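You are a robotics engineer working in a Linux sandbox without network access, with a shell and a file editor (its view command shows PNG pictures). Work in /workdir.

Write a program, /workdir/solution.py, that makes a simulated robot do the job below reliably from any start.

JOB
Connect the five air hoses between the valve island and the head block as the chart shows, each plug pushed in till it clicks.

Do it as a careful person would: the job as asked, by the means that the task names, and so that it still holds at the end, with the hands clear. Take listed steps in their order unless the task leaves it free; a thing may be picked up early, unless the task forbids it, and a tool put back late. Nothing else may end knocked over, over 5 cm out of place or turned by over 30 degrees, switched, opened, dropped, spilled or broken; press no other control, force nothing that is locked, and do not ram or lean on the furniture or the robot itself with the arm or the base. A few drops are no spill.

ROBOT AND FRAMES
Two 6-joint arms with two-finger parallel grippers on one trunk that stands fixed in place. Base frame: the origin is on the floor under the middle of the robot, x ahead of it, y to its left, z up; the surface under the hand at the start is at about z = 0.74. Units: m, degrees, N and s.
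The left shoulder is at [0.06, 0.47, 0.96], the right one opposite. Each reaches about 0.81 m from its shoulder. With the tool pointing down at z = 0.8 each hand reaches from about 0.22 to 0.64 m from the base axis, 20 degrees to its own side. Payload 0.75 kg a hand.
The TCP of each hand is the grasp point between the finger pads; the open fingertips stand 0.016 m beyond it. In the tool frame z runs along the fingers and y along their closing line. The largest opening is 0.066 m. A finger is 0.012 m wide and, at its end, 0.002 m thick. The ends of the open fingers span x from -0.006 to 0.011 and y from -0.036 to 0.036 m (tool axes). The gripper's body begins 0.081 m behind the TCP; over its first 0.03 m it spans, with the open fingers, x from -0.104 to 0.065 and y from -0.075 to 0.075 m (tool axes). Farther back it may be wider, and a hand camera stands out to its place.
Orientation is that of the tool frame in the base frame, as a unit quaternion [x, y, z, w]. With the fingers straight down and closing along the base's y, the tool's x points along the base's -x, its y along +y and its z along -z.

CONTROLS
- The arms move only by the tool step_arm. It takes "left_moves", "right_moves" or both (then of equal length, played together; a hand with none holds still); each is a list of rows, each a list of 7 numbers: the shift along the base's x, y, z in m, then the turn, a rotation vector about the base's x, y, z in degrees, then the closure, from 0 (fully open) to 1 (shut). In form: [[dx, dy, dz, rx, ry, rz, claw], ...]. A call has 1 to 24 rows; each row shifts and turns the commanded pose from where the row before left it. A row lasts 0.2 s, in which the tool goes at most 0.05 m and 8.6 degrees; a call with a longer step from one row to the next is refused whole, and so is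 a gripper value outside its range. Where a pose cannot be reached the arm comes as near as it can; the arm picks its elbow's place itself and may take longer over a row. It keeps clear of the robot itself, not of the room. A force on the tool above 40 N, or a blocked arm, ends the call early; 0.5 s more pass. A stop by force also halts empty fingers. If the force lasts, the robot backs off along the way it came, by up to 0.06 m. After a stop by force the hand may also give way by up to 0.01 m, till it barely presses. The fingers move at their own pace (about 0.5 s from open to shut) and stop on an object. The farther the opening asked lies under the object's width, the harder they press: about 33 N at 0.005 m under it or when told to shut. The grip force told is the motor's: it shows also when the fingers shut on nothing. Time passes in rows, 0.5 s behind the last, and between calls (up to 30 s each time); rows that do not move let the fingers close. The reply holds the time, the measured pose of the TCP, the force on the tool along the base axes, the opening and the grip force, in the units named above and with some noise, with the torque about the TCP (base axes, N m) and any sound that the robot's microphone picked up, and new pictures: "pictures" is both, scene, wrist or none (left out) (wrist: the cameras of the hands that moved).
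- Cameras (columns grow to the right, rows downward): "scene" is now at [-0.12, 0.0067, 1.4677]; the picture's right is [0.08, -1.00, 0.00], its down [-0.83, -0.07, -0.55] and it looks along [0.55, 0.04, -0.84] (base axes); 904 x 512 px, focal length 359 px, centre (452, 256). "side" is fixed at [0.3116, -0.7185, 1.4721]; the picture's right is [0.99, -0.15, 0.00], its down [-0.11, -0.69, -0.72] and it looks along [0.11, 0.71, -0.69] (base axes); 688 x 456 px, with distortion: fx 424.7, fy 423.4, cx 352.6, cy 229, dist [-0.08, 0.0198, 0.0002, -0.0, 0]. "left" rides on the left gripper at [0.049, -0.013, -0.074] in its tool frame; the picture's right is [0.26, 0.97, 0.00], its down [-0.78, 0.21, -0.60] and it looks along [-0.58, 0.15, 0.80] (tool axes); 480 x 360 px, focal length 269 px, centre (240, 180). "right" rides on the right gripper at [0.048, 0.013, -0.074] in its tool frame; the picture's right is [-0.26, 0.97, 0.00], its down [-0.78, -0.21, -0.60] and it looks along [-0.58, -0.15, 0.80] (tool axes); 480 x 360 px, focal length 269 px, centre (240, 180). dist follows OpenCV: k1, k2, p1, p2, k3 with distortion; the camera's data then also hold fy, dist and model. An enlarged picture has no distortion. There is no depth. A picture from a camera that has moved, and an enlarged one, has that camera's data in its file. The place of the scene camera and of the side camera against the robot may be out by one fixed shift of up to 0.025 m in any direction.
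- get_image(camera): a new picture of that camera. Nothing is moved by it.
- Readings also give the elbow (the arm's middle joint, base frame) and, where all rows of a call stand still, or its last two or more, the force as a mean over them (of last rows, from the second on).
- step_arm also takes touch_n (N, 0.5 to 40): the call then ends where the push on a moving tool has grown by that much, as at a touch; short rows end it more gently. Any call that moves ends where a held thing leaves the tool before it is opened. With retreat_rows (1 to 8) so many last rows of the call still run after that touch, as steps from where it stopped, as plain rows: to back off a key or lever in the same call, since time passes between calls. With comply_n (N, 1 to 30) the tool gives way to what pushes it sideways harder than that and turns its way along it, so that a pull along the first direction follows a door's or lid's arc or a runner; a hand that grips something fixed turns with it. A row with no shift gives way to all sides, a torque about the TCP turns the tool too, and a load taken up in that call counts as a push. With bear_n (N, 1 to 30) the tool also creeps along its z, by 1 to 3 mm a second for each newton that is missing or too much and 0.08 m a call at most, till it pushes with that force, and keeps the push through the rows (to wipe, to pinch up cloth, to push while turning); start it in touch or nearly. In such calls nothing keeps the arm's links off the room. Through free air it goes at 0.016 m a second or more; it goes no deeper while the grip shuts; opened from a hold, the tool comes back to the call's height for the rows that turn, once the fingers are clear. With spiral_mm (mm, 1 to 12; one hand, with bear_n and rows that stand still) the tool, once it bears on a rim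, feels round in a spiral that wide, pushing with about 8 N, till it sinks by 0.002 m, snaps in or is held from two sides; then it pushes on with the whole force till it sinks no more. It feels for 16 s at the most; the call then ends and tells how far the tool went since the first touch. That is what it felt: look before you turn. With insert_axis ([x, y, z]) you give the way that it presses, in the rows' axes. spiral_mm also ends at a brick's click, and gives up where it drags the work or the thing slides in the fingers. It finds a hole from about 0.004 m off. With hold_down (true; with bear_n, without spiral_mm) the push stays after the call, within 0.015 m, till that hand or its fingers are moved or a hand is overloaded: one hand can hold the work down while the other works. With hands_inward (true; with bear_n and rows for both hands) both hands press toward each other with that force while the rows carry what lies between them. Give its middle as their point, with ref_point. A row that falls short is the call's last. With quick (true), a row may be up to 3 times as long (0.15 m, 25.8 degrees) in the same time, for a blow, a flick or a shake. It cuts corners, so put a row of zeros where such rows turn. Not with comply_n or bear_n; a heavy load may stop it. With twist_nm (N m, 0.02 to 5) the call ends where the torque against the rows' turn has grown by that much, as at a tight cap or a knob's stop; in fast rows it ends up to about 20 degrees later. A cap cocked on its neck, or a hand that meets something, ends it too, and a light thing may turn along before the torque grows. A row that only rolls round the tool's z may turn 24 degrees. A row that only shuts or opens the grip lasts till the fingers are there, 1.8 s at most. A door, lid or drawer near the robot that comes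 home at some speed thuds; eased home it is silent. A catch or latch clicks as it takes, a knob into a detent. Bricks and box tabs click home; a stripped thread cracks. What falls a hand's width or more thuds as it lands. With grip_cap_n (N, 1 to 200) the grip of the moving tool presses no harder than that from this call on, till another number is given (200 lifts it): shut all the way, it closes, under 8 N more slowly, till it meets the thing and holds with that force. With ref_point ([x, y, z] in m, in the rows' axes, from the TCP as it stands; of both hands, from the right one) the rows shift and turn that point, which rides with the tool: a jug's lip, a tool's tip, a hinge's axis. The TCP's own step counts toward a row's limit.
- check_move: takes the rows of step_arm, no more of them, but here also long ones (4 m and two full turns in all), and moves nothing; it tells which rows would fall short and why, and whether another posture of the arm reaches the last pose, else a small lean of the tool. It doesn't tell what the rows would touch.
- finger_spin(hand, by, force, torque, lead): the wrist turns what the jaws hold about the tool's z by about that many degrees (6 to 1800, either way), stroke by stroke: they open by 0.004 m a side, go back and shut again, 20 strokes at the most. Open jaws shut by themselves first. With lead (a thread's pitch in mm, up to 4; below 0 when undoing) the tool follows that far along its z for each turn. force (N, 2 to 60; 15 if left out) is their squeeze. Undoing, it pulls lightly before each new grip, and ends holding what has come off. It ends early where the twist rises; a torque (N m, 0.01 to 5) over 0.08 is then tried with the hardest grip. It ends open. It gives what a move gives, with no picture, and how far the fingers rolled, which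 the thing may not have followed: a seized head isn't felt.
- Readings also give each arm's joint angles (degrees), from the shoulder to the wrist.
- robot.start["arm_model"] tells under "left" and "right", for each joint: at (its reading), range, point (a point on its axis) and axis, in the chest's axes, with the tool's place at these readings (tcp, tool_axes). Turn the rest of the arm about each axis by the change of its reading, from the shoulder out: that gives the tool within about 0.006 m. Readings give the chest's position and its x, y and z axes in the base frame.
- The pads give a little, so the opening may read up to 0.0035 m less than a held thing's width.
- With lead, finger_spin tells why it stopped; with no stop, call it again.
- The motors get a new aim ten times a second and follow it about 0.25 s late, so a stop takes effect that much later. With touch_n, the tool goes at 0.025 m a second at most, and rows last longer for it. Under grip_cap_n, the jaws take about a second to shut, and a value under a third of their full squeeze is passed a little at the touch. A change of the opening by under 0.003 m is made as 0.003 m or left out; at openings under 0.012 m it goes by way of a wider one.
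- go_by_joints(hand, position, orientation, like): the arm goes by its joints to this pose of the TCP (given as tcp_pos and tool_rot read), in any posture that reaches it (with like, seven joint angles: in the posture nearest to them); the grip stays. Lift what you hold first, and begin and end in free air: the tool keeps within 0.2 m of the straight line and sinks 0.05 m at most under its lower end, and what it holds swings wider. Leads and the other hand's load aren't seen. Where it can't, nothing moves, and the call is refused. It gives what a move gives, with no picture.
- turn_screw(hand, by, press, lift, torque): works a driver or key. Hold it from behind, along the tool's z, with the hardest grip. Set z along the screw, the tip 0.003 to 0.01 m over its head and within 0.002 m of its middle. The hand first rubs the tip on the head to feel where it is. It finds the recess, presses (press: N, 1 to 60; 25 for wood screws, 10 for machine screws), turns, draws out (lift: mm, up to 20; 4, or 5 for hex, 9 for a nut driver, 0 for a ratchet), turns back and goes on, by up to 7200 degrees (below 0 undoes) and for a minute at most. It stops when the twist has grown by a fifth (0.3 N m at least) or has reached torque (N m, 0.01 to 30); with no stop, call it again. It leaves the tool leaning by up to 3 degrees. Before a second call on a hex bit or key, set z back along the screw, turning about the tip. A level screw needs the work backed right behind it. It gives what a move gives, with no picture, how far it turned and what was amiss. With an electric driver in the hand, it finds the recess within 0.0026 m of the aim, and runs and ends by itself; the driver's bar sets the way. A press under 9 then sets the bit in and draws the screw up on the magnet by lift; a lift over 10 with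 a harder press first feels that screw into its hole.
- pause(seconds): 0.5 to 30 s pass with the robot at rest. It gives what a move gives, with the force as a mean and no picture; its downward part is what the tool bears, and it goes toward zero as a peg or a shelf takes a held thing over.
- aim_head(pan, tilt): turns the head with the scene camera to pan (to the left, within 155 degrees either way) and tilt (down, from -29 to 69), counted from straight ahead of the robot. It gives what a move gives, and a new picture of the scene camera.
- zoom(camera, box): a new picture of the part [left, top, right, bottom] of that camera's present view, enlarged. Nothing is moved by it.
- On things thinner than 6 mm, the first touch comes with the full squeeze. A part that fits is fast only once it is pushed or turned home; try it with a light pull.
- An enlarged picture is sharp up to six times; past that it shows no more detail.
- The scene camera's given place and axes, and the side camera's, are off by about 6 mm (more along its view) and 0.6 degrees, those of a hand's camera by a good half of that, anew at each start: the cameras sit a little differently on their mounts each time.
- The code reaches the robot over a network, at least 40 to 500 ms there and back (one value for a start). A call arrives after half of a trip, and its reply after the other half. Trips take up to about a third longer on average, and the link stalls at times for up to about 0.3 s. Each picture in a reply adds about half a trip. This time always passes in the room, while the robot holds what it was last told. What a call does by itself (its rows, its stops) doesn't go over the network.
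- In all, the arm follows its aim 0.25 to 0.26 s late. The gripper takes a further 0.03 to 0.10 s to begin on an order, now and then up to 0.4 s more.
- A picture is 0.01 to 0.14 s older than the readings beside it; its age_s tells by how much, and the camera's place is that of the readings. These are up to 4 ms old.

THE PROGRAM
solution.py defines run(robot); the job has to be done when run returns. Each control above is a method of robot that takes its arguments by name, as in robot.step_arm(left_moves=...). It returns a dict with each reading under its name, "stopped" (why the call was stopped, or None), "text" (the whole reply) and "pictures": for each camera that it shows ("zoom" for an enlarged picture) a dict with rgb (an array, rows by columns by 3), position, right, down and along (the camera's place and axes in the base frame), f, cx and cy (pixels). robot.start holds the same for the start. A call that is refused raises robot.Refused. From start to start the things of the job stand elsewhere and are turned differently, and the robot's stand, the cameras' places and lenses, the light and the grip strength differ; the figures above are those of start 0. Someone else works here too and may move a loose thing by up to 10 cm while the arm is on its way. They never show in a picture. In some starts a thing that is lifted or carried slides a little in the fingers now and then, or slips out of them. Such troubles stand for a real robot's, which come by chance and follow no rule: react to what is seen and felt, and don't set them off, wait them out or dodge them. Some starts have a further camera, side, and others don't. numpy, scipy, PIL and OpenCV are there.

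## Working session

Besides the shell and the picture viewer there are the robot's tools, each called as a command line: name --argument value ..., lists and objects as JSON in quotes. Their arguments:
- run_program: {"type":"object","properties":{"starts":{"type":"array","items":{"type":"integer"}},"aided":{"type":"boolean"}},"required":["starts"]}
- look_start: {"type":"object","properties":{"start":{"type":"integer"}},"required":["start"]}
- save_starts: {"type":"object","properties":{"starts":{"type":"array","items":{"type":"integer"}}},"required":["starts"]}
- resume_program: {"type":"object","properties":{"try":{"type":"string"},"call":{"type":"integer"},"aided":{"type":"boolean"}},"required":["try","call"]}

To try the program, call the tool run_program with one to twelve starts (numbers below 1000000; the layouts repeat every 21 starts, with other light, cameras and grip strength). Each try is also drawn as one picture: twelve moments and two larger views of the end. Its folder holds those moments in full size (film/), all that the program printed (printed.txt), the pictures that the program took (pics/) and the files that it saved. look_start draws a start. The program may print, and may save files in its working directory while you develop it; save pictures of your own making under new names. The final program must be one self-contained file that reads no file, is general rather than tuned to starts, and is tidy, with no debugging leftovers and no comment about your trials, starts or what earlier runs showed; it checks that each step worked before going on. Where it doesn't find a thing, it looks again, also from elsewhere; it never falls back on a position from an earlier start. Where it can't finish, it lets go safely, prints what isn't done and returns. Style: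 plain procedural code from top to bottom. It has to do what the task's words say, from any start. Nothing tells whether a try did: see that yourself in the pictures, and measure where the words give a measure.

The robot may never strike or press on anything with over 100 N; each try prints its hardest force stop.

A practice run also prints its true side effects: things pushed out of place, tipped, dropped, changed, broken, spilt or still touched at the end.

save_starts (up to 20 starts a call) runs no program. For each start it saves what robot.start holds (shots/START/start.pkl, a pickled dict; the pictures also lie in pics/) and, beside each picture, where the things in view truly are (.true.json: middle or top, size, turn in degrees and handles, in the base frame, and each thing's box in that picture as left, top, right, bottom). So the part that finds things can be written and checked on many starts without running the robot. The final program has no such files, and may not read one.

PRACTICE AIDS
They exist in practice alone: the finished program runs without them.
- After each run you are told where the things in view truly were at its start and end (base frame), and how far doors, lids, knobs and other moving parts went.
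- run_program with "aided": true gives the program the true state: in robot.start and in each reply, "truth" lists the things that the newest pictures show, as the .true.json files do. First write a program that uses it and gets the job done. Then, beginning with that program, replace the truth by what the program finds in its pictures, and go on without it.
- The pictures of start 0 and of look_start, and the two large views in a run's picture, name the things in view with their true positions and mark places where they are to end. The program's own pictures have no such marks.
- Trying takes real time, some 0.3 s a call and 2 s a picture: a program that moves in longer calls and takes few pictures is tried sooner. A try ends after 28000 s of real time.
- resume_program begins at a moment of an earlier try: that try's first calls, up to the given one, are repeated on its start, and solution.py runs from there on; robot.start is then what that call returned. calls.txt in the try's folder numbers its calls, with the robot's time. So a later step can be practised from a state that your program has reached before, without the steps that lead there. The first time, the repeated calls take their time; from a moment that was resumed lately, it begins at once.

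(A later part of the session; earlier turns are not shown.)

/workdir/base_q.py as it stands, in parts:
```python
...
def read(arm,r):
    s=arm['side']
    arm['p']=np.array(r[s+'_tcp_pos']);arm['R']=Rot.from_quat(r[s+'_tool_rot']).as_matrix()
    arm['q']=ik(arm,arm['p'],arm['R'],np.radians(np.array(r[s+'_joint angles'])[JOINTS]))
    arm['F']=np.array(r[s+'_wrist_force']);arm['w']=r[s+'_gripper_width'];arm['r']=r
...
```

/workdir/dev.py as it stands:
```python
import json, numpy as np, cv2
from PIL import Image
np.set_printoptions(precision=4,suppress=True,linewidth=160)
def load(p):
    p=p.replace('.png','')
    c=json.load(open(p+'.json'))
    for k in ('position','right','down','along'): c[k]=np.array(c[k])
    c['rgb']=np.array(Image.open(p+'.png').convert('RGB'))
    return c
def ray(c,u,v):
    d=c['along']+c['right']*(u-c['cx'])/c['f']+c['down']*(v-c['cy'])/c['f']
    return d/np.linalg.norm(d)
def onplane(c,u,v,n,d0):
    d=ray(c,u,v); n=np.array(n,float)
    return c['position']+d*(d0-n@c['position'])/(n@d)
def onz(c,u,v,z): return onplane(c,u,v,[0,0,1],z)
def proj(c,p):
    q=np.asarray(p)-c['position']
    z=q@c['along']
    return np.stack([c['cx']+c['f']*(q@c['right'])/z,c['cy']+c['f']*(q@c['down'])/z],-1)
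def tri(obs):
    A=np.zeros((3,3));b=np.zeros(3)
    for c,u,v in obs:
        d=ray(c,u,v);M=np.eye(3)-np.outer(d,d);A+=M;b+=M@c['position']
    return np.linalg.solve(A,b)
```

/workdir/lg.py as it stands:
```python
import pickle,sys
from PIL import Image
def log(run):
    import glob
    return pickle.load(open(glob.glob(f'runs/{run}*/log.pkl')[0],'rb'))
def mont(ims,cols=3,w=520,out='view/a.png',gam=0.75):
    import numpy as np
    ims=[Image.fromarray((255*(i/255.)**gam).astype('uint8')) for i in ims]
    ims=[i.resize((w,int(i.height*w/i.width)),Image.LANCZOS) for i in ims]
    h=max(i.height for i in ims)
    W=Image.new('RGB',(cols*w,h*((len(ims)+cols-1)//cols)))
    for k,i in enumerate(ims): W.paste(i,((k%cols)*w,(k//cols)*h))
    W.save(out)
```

View /workdir/view/a.png

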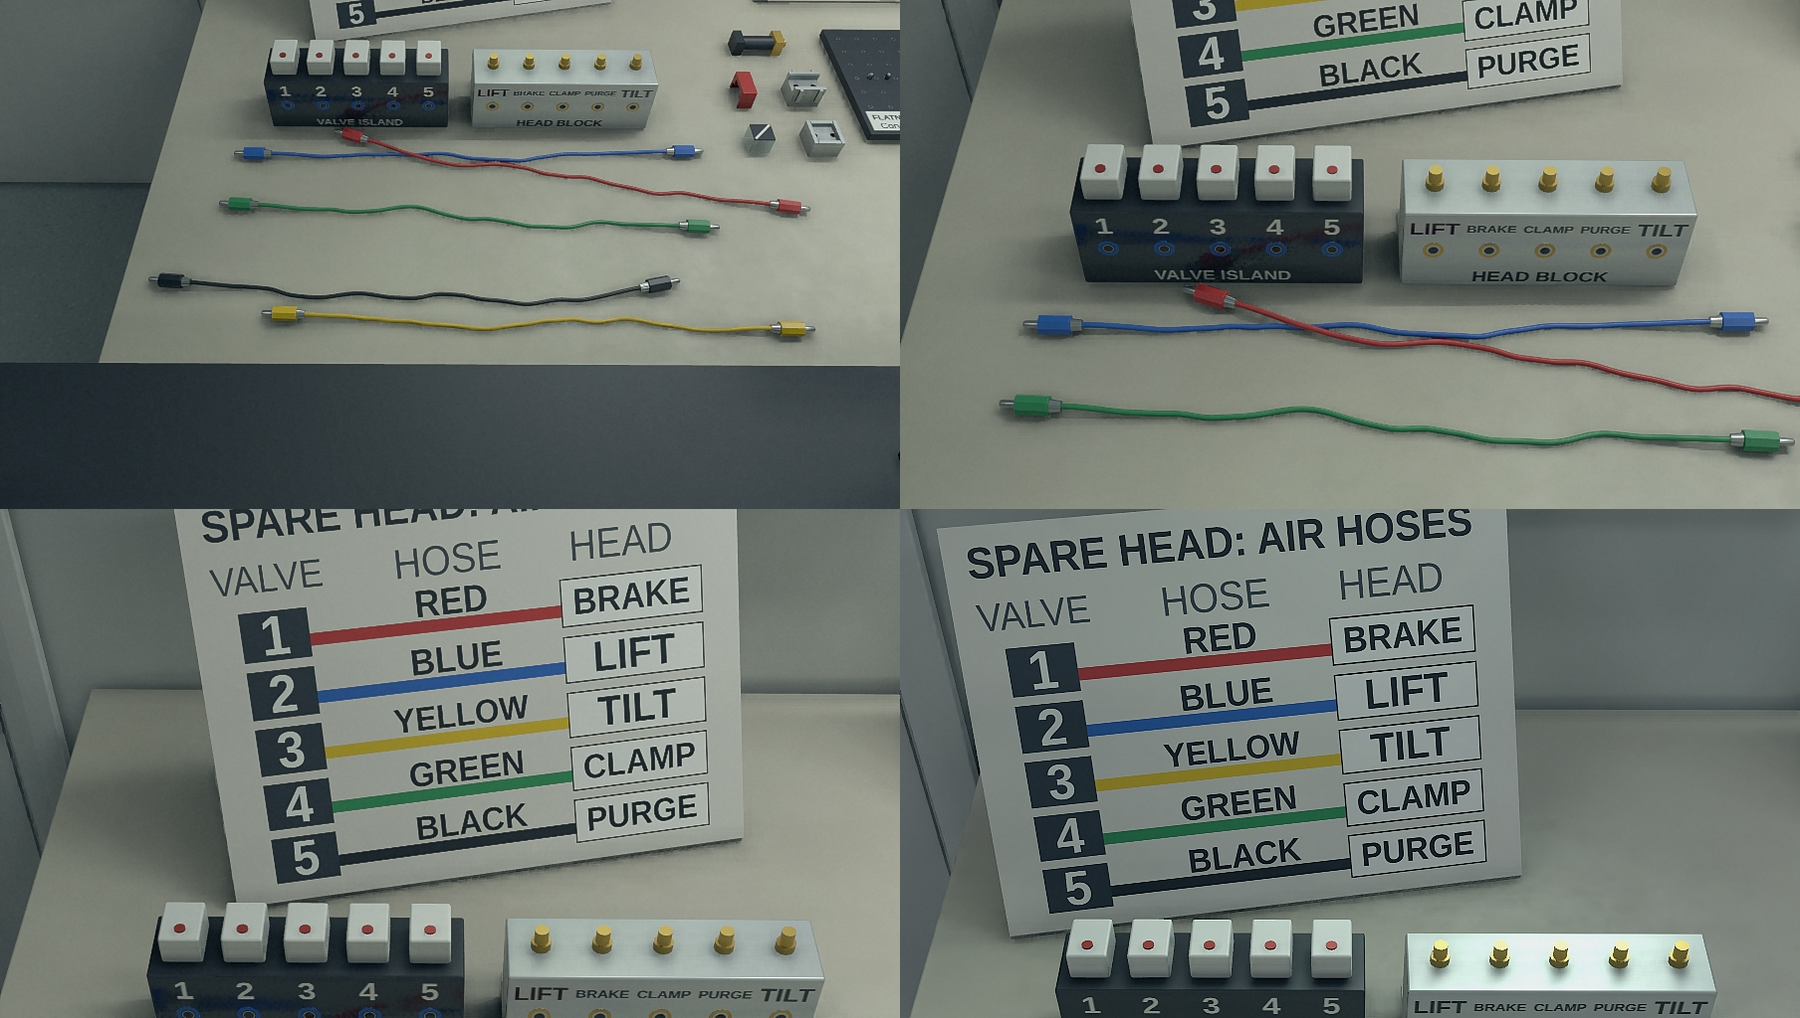

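View /workdir/view/b.png

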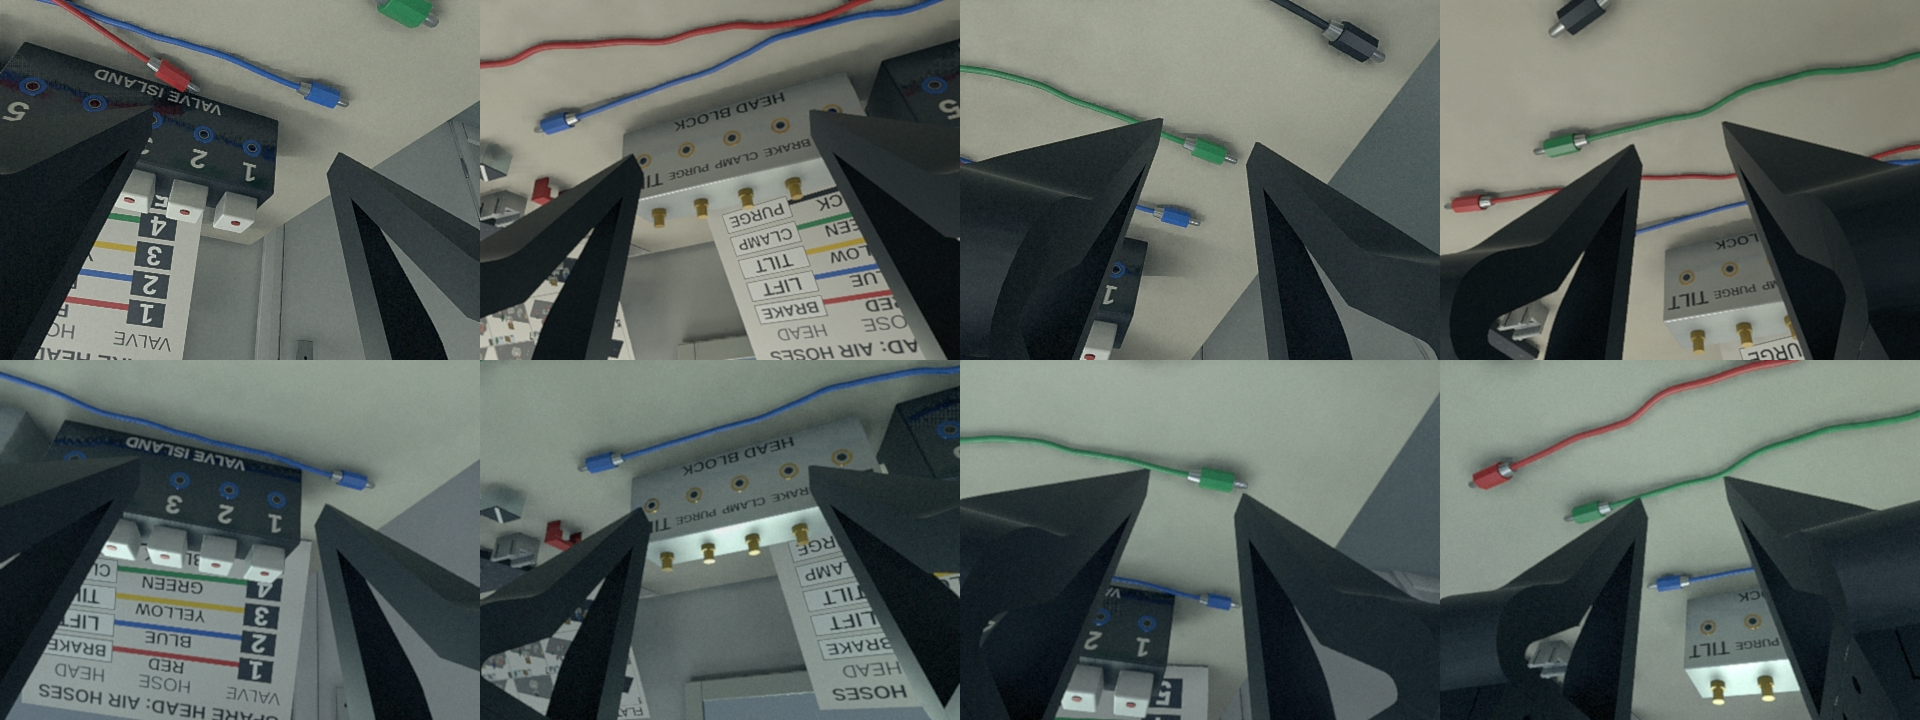

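```bash
cd /workdir && df -h . | tail -1 && cat > t1.py <<'E'
from lg import *
import numpy as np
L=log('004')
m=L[0]['arm_model']
for s in m:
    print(s,{k:np.round(np.array(v),3).tolist() for k,v in m[s].items() if not isinstance(v,str)})
mont([L[69]['pics']['zoom']['rgb'],L[96]['pics']['zoom']['rgb'],np.array(Image.open('start0/pics/000_side.png').convert('RGB')),L[95]['pics']['scene']['rgb']],2,900,gam=.6)
E
python3 t1.py
```

```text
/dev/vda        252G  1.8G   80G   3% /Traceback (most recent call last):
    return bound(*args, **kwds)
numpy._core._exceptions._UFuncOutputCastingError: Cannot cast ufunc 'multiply' output from dtype('float64') to dtype('bool') with casting rule 'same_kind'

During handling of the above exception, another exception occurred:

Traceback (most recent call last):
  File "/workdir/t1.py", line 6, in <module>
    print(s,{k:np.round(np.array(v),3).tolist() for k,v in m[s].items() if not isinstance(v,str)})
               ~~~~~~~~^^^^^^^^^^^^^^^
numpy._core._exceptions._UFuncOutputCastingError: Cannot cast ufunc 'multiply' output from dtype('float64') to dtype('bool') with casting rule 'same_kind'
```

View /workdir/view/a.png

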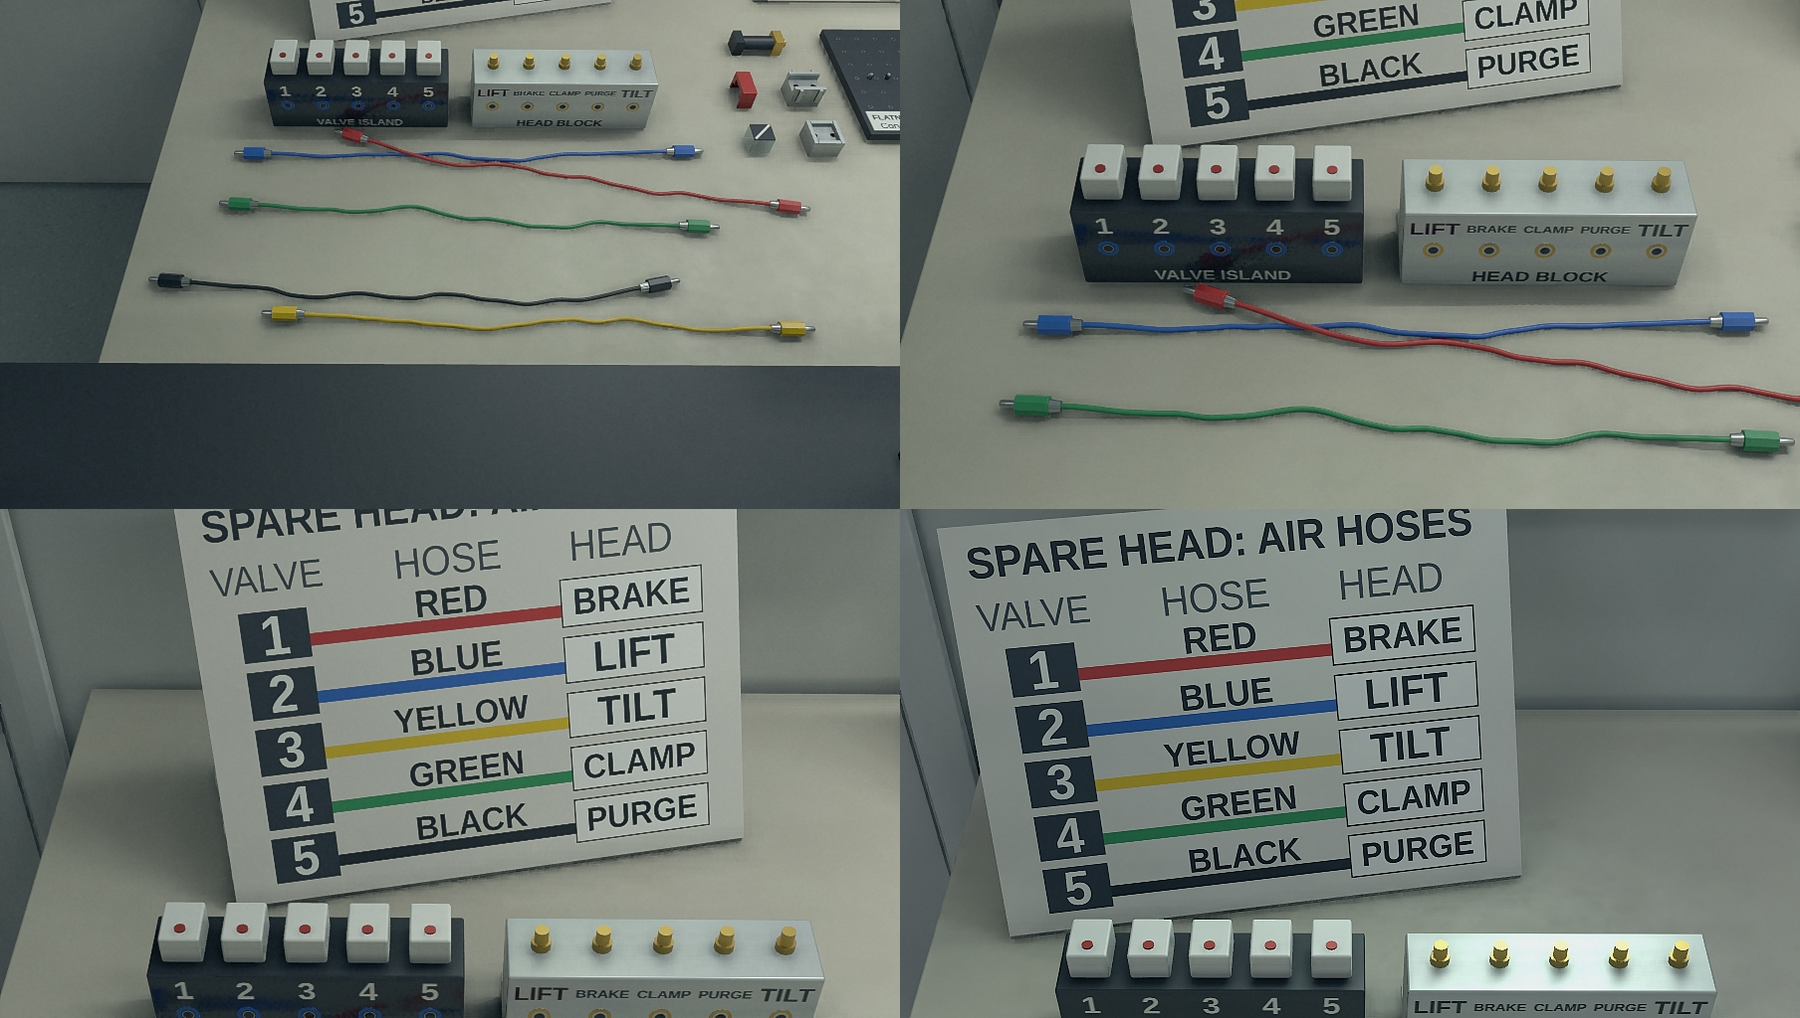

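```bash
cd /workdir && cat >> lg.py <<'E'
import os,numpy as np
for f in ('view/a.png','view/b.png'):
    if os.path.exists(f): os.remove(f)
E
cat > t1.py <<'E'
from lg import *
L=log('004')
m=L[0]['arm_model']
for s in m:
    print(s,m[s]['range'])
mont([L[69]['pics']['zoom']['rgb'],L[96]['pics']['zoom']['rgb'],np.array(Image.open('start0/pics/000_side.png').convert('RGB')),L[95]['pics']['scene']['rgb']],2,800,gam=.6)
E
python3 t1.py
```

```text
left [[-175.0, 175.0], [-104.0, 70.0], [0.0, 0.0], [2.0, 178.0], [-175.0, 175.0], [-105.0, 126.0], [-175.0, 175.0]]
right [[-175.0, 175.0], [-104.0, 70.0], [0.0, 0.0], [2.0, 178.0], [-175.0, 175.0], [-105.0, 126.0], [-175.0, 175.0]]
```

View /workdir/view/a.png

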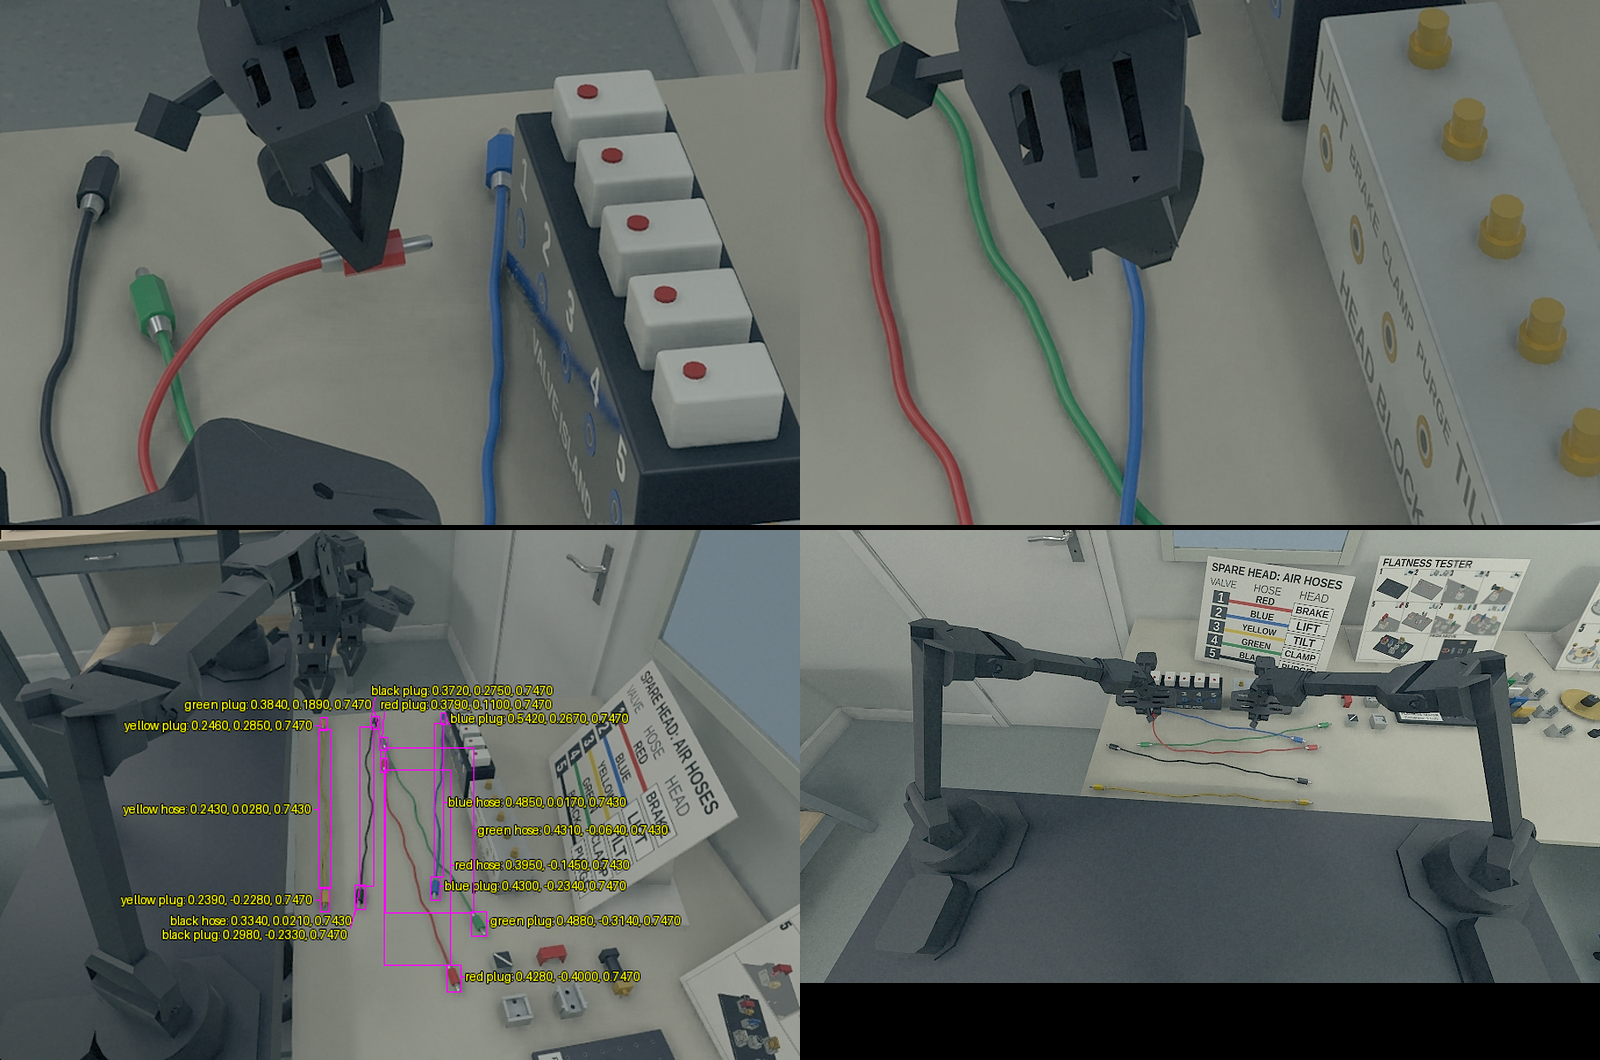

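```bash
cd /workdir && cat > t2.py <<'E'
import json,glob,numpy as np,pickle
for s in range(20):
    T={}
    for f in glob.glob(f'shots/{s}/pics/*.true.json'):
        d=json.load(open(f)); d=d if isinstance(d,list) else d.get('things',d)
        for t in d:
            if 'plug' in t['name']: T[(t['name'][:3],t['centre'][1]>0)]=t
    print(s,' | '.join(c+' '+' '.join('%3d,%4d,%3d'%(T[c,k]['centre'][0]*1000,T[c,k]['centre'][1]*1000,T[c,k]['yaw']) if (c,k) in T else '     ?      ' for k in (True,False)) for c in ('red','blu','yel','gre','bla')))
E
python3 t2.py
```

```text
0 red 379, 110, -4 428,-400,  9 | blu 542, 267,-13 430,-234,-18 | yel 246, 285, -1 239,-228, -1 | gre 384, 189,  8 488,-314, 13 | bla 372, 275,-16 298,-233, -9
1 red 356, 249, -2 339,-265, -2 | blu 428, 374,  7 492,-136,  7 | yel 269, 388, -5 221,-123, -5 | gre 397, 312, -2 380,-202, -2 | bla 293, 299, -3 265,-215, -3
2 red 334, 229,  0 336,-285,  0 | blu 438, 163,  1 448,-351,  1 | yel 259, 112,  0 310,-394,  2 | gre 392, 237,  2 412,-277,  2 | bla 290, 270, -2 262,-232,-24
3 red 328, 153,  6 379,-359,  6 | blu 461, 229, -2 443,-285, -1 | yel 223, 251,  0 224,-263,  0 | gre 376, 238, 12 484,-265, 13 | bla 300, 272, -4 264,-241, -4
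4 red 371, 286, -1 322,-219,  6 | blu 355, 165, 22 439,-335,  1 | yel 255, 197, -5      ?       | gre 421, 276, 10 493,-232,  8 | bla 300, 206,  8 389,-299, 10
5 red 335, 267,  1 340,-247,  1 | blu 516, 273, -5 475,-240, -5 | yel 311, 131,  0 307,-383,  0 | gre 495, 146, -9 415,-362, -9 | bla 287, 205, -8 220,-304, -7
6 red 512, 101,-25 408,-401, -9 | blu 482, 216, -1 489,-298,  1 | yel 271, 153, -2 257,-361, -1 | gre 408, 221, -3 381,-293, -3 | bla 309, 276, -4 307,-236, 12
7 red 340, 143,175 408,-361, 17 | blu 435, 251,  3 488,-259,  3 | yel 325, 290, -7 266,-221, -7 | gre 473, 196,  0 434,-312, -1 | bla 461, 119,-24 341,-380,-10
8 red 317, 153,  3 347,-360,  3 | blu 523, 246, -3 495,-268, -3 | yel 240, 209,  0 241,-305,  0 | gre 391, 210,  1 398,-304,  1 | bla 288, 223, -1 280,-291, -1
9 red 344, 235, -1 335,-279, -1 | blu 498, 215, -4 464,-298, -4 | yel 218, 156,  3 241,-357,  3 | gre 428, 288, -5 387,-224, -5 | bla 304, 291, -4 268,-222, -4
10 red 347, 173,178 438,-331, 10 | blu 482, 272,  2 498,-242,  2 | yel 228, 321, -1 220,-192, -1 | gre 473, 210, -8 356,-282, -4 | bla 426, 282,  1 324,-219,-10
11 red 361, 149,-23 321,-361, -2 | blu 491, 202, -1 484,-312, -1 | yel 220, 118,  6 277,-392,  6 | gre 406, 153, -3 377,-361, -3 | bla 325, 260,  1 357,-253,  3
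12 red 303, 119, 26 410,-380,  7 | blu 518, 277, -3 489,-236, -3 | yel 265, 156, -5 221,-356, -5 | gre 470, 216,  1 477,-298,  1 | bla 357, 233, -4 314,-280, -5
13 red 338, 253,  1 343,-261,  1 | blu 531, 239, -6 474,-272, -6 | yel 221, 280,  0 222,-234,  0 | gre 450, 130, -1 439,-384, -1 | bla 430, 235, -2 410,-279, -2
14 red 331, 161,  0 402,-346,-167 | blu 494, 260, -2 476,-254, -2 | yel 215, 269,  0 214,-245,  0 | gre 465, 146, -9 364,-356,-22 | bla 353, 235,  2 362,-279,  2
15 red 341, 260,  1 347,-254,  1 | blu 502, 265, -6 448,-246, -6 | yel 236, 163, 11 334,-341, 10 | gre 462, 187, -9 385,-321, -9 | bla 248, 309,  6 290,-201, -9
16 red 329, 288,  2 344,-226,  2 | blu 508, 300, -6 456,-212, -6 | yel 241, 318,  0 242,-196,  0 | gre 407, 244, -1 395,-270, -1 | bla 311, 197,  2 325,-317,  2
17 red 301, 340, -4 197,-154,-32 | blu 451, 294, -3 427,-219, -3 | yel 221, 214,  6 276,-297,  5 | gre 503, 318, -2 483,-196, -2 | bla 351, 338,  1 359,-176,  1
18 red 338, 243,  0 340,-271,  0 | blu 435, 177, 10 522,-330, 10 | yel 230, 132,  3 257,-381,  3 | gre 375, 216,  6 432,-295,  6 | bla 278, 224, -1 271,-290, -1
19 red 318, 160,  2 340,-354,  2 | blu 490, 283, -7 423,-226, -7 | yel 227, 263, -1 216,-251, -1 | gre 412, 233, -4 375,-280, -4 | bla 281, 248,  2 301,-266,  2
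```

```bash
cd /workdir && cat > t2.py <<'E'
from lg import *
from dev import *
import glob
res={}
tops=[]
for s in (21,23,24,25,26,27,28,29,30,31,32):
    L=log(f'006_start{s}'); c=L[3]['pics']['zoom']
    X,Y=np.meshgrid(np.arange(.62,.17,-.001),np.arange(.5,-.5,-.001),indexing='ij')
    uv=proj(c,np.stack([X,Y,X*0+.7475],-1)).astype('float32')
    top=cv2.remap(c['rgb'],uv[...,0],uv[...,1],cv2.INTER_LINEAR)
    w=np.median(top[130:380,200:800].reshape(-1,3),0)
    out=[]
    n=cv2.GaussianBlur(top/w,(0,0),2.5)
    for t in L[3]['truth']:
        if 'plug' not in t['name']: continue
        i,j=int((.62-t['centre'][0])*1000),int((.5-t['centre'][1])*1000)
        if t['centre'][0]<.245: continue
        sub=n[i-25:i+25,j-25:j+25]
        col=t['name'].split()[0]
        sc={'red':sub[...,0]-sub[...,1],'blue':sub[...,2]-sub[...,0],'green':sub[...,1]-sub[...,0],'yellow':sub[...,0]-sub[...,2],'black':-sub.sum(2)}[col]
        a,b=np.unravel_index(sc.argmax(),sc.shape)
        res.setdefault(col,[]).append(sub[a,b]); out.append((25-a,25-b))
    print(s,w,np.median(out,0),np.std(out,0).round(1))
    tops.append(top)
for k,v in res.items(): print(k,np.min(v,0).round(2),np.median(v,0).round(2),np.max(v,0).round(2))
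mont(tops[:4],2,900,gam=.8)
E
python3 t2.py
```

```text
21 [109. 108. 101.] [16. 10.] [ 4.  10.9]
23 [101. 117. 108.] [ 5. -3.] [3.9 6. ]
24 [114. 117. 102.] [15.5 -2.5] [4.5 4.6]
25 [109. 112.  99.] [20.  3.] [4.3 3.6]
26 [139. 131. 106.] [8. 5.] [3.7 4. ]
27 [121. 126. 110.] [20.   5.5] [5.4 6. ]
28 [127. 131. 113.] [ 3. -4.] [4.8 3.8]
29 [118. 128. 114.] [13.5  8. ] [3.4 4.5]
30 [136. 138. 123.] [24.  -4.5] [3.  5.6]
31 [115. 119. 110.] [-1.  19.5] [4.  3.3]
32 [113. 112.  99.] [  4. -12.] [4.  5.7]
red [0.83 0.24 0.27] [0.99 0.37 0.41] [1.16 0.55 0.62]
blue [0.18 0.44 0.91] [0.31 0.54 1.1 ] [0.46 0.71 1.33]
yellow [0.91 0.77 0.14] [1.14 0.97 0.25] [1.42 1.23 0.66]
green [0.21 0.66 0.46] [0.31 0.75 0.55] [0.49 0.93 0.73]
black [0.07 0.12 0.18] [0.15 0.19 0.24] [0.24 0.28 0.32]
```

View /workdir/view/a.png

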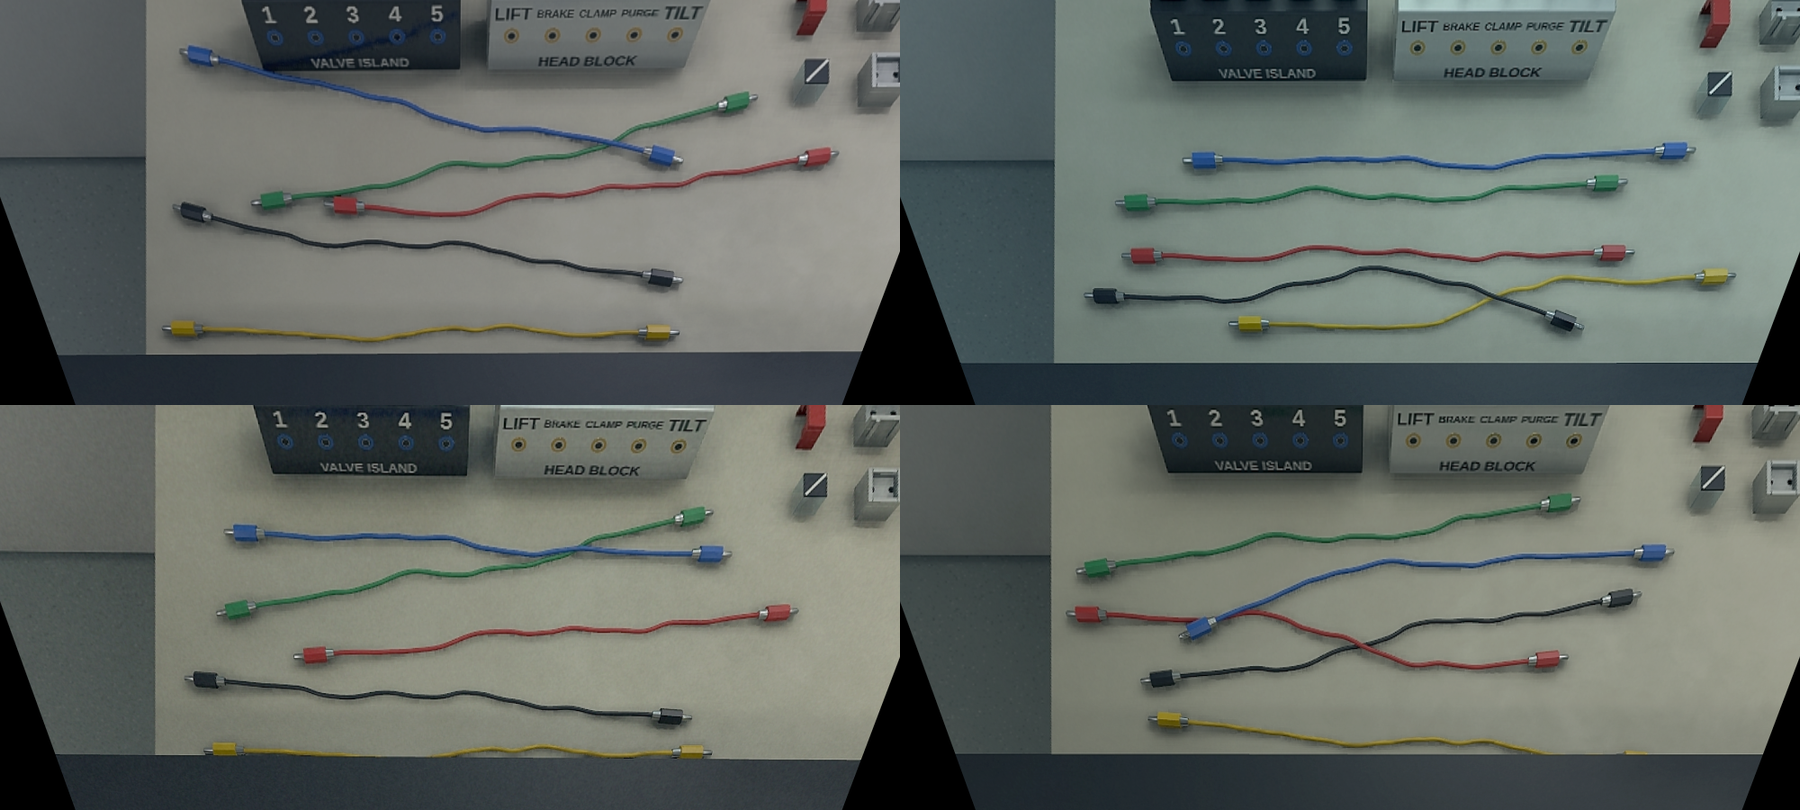

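```bash
cd /workdir && cat > t1.py <<'E'
from lg import *
from dev import *
ims=[]
for s in (0,3,7):
    for side in ('left','right'):
        ims.append(load(f'shots/{s}/pics/000_{side}')['rgb'])
mont(ims,2,720,gam=.6)
E
python3 t1.py
```

```text
(no output)
```

View /workdir/view/a.png

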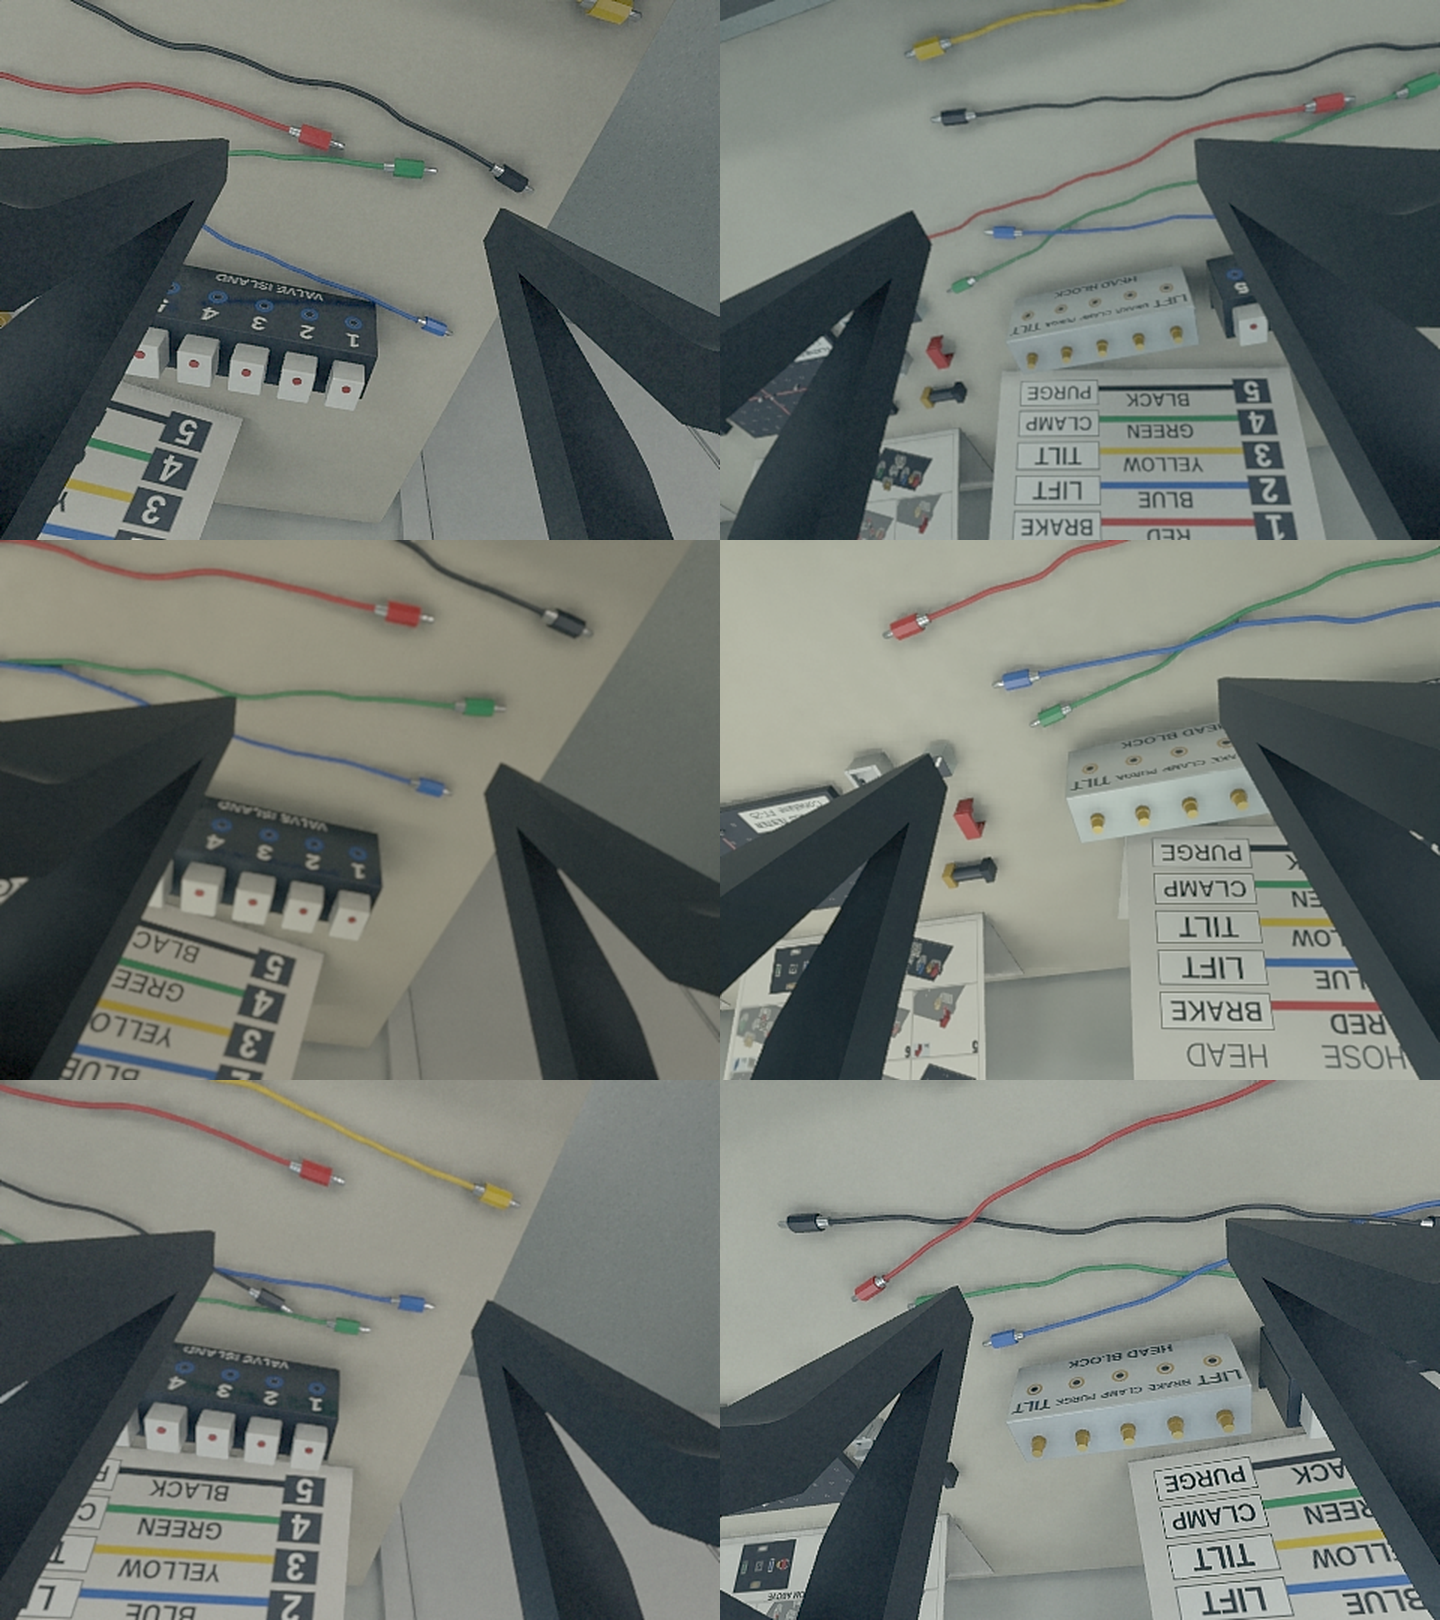

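```bash
cd /workdir && cat > vis0.py <<'E'
import cv2, numpy as np
from scipy.spatial.transform import Rotation
np.set_printoptions(precision=2,suppress=True,linewidth=200)
def unit(v): return v/np.maximum(np.linalg.norm(v,axis=-1,keepdims=True),1e-12)
def turn(v): return Rotation.from_rotvec(v).as_matrix()
def project(pic,points):
    local=(np.asarray(points)-pic['position'])@np.array([pic['right'],pic['down'],pic['along']]).T
    return pic['f']*local[...,:2]/np.maximum(local[...,2:],1e-3)+[pic['cx'],pic['cy']]
def sample(image,pixels):
    flat=(pixels-0.5).reshape(len(pixels),-1,2).astype(np.float32)
    v=cv2.remap(image,flat,None,cv2.INTER_LINEAR,borderMode=cv2.BORDER_REPLICATE)
    return v.reshape(pixels.shape[:-1]+image.shape[2:])
def edge_strength(pic,image,edges,gap):
    ends=project(pic,edges).astype(np.float32)
    run=ends[...,1,:]-ends[...,0,:]
    across=(unit(run)[...,::-1]*np.float32([gap,-gap]))[...,None,:]
    line=ends[...,:1,:]+np.float32([.1,.3,.5,.7,.9])[:,None]*run[...,None,:]
    step=(sample(image,line+across)-sample(image,line-across)).mean(axis=-2)
    return np.log1p(np.linalg.norm(step,axis=-1)/0.15)
def fit_edges(pic,model,spread,gaps,prior=0.05,count=400,seed=0,reps=3):
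    rng=np.random.default_rng(seed)
    image=np.log(pic['rgb'].astype(np.float32)+15)
    mean,cov=np.zeros(len(spread)),np.eye(len(spread))
    for k,gap in enumerate(gaps):
        soft=cv2.GaussianBlur(image,(0,0),0.6*gap)
        for j in range(reps):
            trials=rng.multivariate_normal(mean,cov,count*(4 if k+j==0 else 1))
            edges,weight=model(trials*spread)
            score=(weight*edge_strength(pic,soft,edges,gap)).sum(1)-prior*(trials**2).sum(1)
            best=trials[np.argsort(-score)[:count//8]]
            cov=0.75*(best-mean).T@(best-mean)/len(best)+0.25*cov
            mean=best.mean(0)
    edges,weight=model(mean[None]*spread)
    s=edge_strength(pic,soft,edges,gap)
    return mean*spread,float((weight*s).sum()/weight.sum())
DIM=dict(r=.008,front=.010,rear=-.014,f0=.0055,f1=.0043,stem=.003,ch=.0007)
def plug_edges(centre,rot,eye,D=DIM):
    """rot columns: axis, side, up"""
    n=len(centre);g=lambda k:np.broadcast_to(D[k],(n,))[:,None]
    local=np.einsum('nji,nj->ni',rot,eye-centre)
    ang=np.radians(22.5+45*np.arange(8))[None]
    def pts(a,r,t):
        a,r,t=np.broadcast_arrays(a,r,t);return np.stack([a,r*np.cos(t),r*np.sin(t)],-1)
    seen=local[:,1:2]*np.cos(ang+np.pi/8)+local[:,2:3]*np.sin(ang+np.pi/8)>0.93*g('r')
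    prev=np.roll(seen,1,1)
    nxt=ang+np.pi/4
    mid=(g('front')+g('rear'))/2
    E=[];W=[]
    def add(a,b,w): E.append(np.stack([a,b],-2));W.append(np.broadcast_to(w,a.shape[:-1]))
    w=(seen|prev)*1.
    add(pts(g('rear')+.001,g('r'),ang),pts(mid,g('r'),ang),w)
    add(pts(mid,g('r'),ang),pts(g('front'),g('r'),ang),w)
    add(pts(g('front'),g('r'),ang),pts(g('front'),g('r'),nxt),seen*1.5)
    view=np.arctan2(local[:,2:3],local[:,1:2])
    far=np.cos(ang+np.pi/8-view)<-0.6
    add(pts(g('rear')+g('ch'),g('r'),ang),pts(g('rear')+g('ch'),g('r'),nxt),~far*1.)
    sides=view+np.array([-1.5,1.5])
    add(pts(g('rear'),g('f0'),sides),pts(-.022,g('f1'),sides),.7)
    arc=view+np.radians([-80,-40,0,40])
    add(pts(g('rear'),g('f0')*1.02,arc),pts(g('rear'),g('f0')*1.02,arc+np.radians(40)),.7)
    add(pts(.017,g('stem'),sides),pts(.020,g('stem'),sides),.5)
    E=np.concatenate(E,1);W=np.concatenate(W,1)
    return centre[:,None,None]+np.einsum('nij,nsej->nsei',rot,E),W
def draw(pic,edges,w,k=2,gam=.6):
    im=cv2.resize((255*(pic['rgb']/255.)**gam).astype('uint8'),None,fx=k,fy=k,interpolation=cv2.INTER_CUBIC)
    for e,x in zip(project(pic,edges)*k-.5,w):
        if x>0: cv2.line(im,tuple((e[0]*16).astype(int)),tuple((e[1]*16).astype(int)),(0,255,255),1,cv2.LINE_AA,4)
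    return im
def in_tool(pic,e,side):
    p=np.array(e[side+'_tcp_pos']);R=Rotation.from_quat(e[side+'_tool_rot']).as_matrix()
    c=dict(pic);c['position']=R.T@(pic['position']-p)
    for k in ('right','down','along'):c[k]=R.T@pic[k]
    return c
E
cat > t1.py <<'E'
from lg import *
from vis0 import *
import time
L=log('010')
ims=[]
for i,e in enumerate(L):
    if e['tag']!='z':continue
    c=in_tool(e['pics']['zoom'],L[i-1],'left')
    R0=turn([0,np.radians(13-180),0]);c0=np.array([0,0,.012])
    def model(x):
        rot=turn(x[:,3:4]*[0,1,0])@turn(x[:,5:6]*[0,0,1])@R0@turn(x[:,4:5]*[1,0,0])
        return plug_edges(c0+x[:,:3],rot,c['position'])
    t=time.time()
    x,s=fit_edges(c,model,np.array([.004,.002,.004,.1,.15,.01]),(8,6,4,3,2,1.5,1.2),seed=i)
    print(i,(c0+x[:3])*1000,np.degrees(x[3:]),round(s,2),round(time.time()-t,1))
    E,W=model(x[None]);ims.append(draw(c,E[0],W[0])[:,200:760])
mont([ims[0],ims[3],ims[-1]],3,560,gam=1)
E
OMP_NUM_THREADS=1 python3 t1.py
```

```text
11 [-0.43  1.66 20.63] [-6.22  0.71  0.39] 1.11 1.2
13 [-0.35  1.82 20.56] [-5.88  0.81  0.01] 1.11 1.2
15 [-0.04  1.97 20.51] [-6.24  0.91  0.17] 1.08 1.0
17 [ 0.47  1.77 19.84] [-5.22  0.78  0.04] 1.06 1.0
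19 [ 0.03  2.11 19.92] [-5.22  0.72  0.37] 1.05 1.2
21 [-0.26  2.43 19.91] [-6.3   3.18 -0.55] 1.13 1.0
23 [-0.27  1.68 19.84] [-5.88  0.86  0.28] 1.05 1.0
25 [ 1.1   1.32 18.68] [-3.37 -1.61  0.73] 1.14 1.0
```

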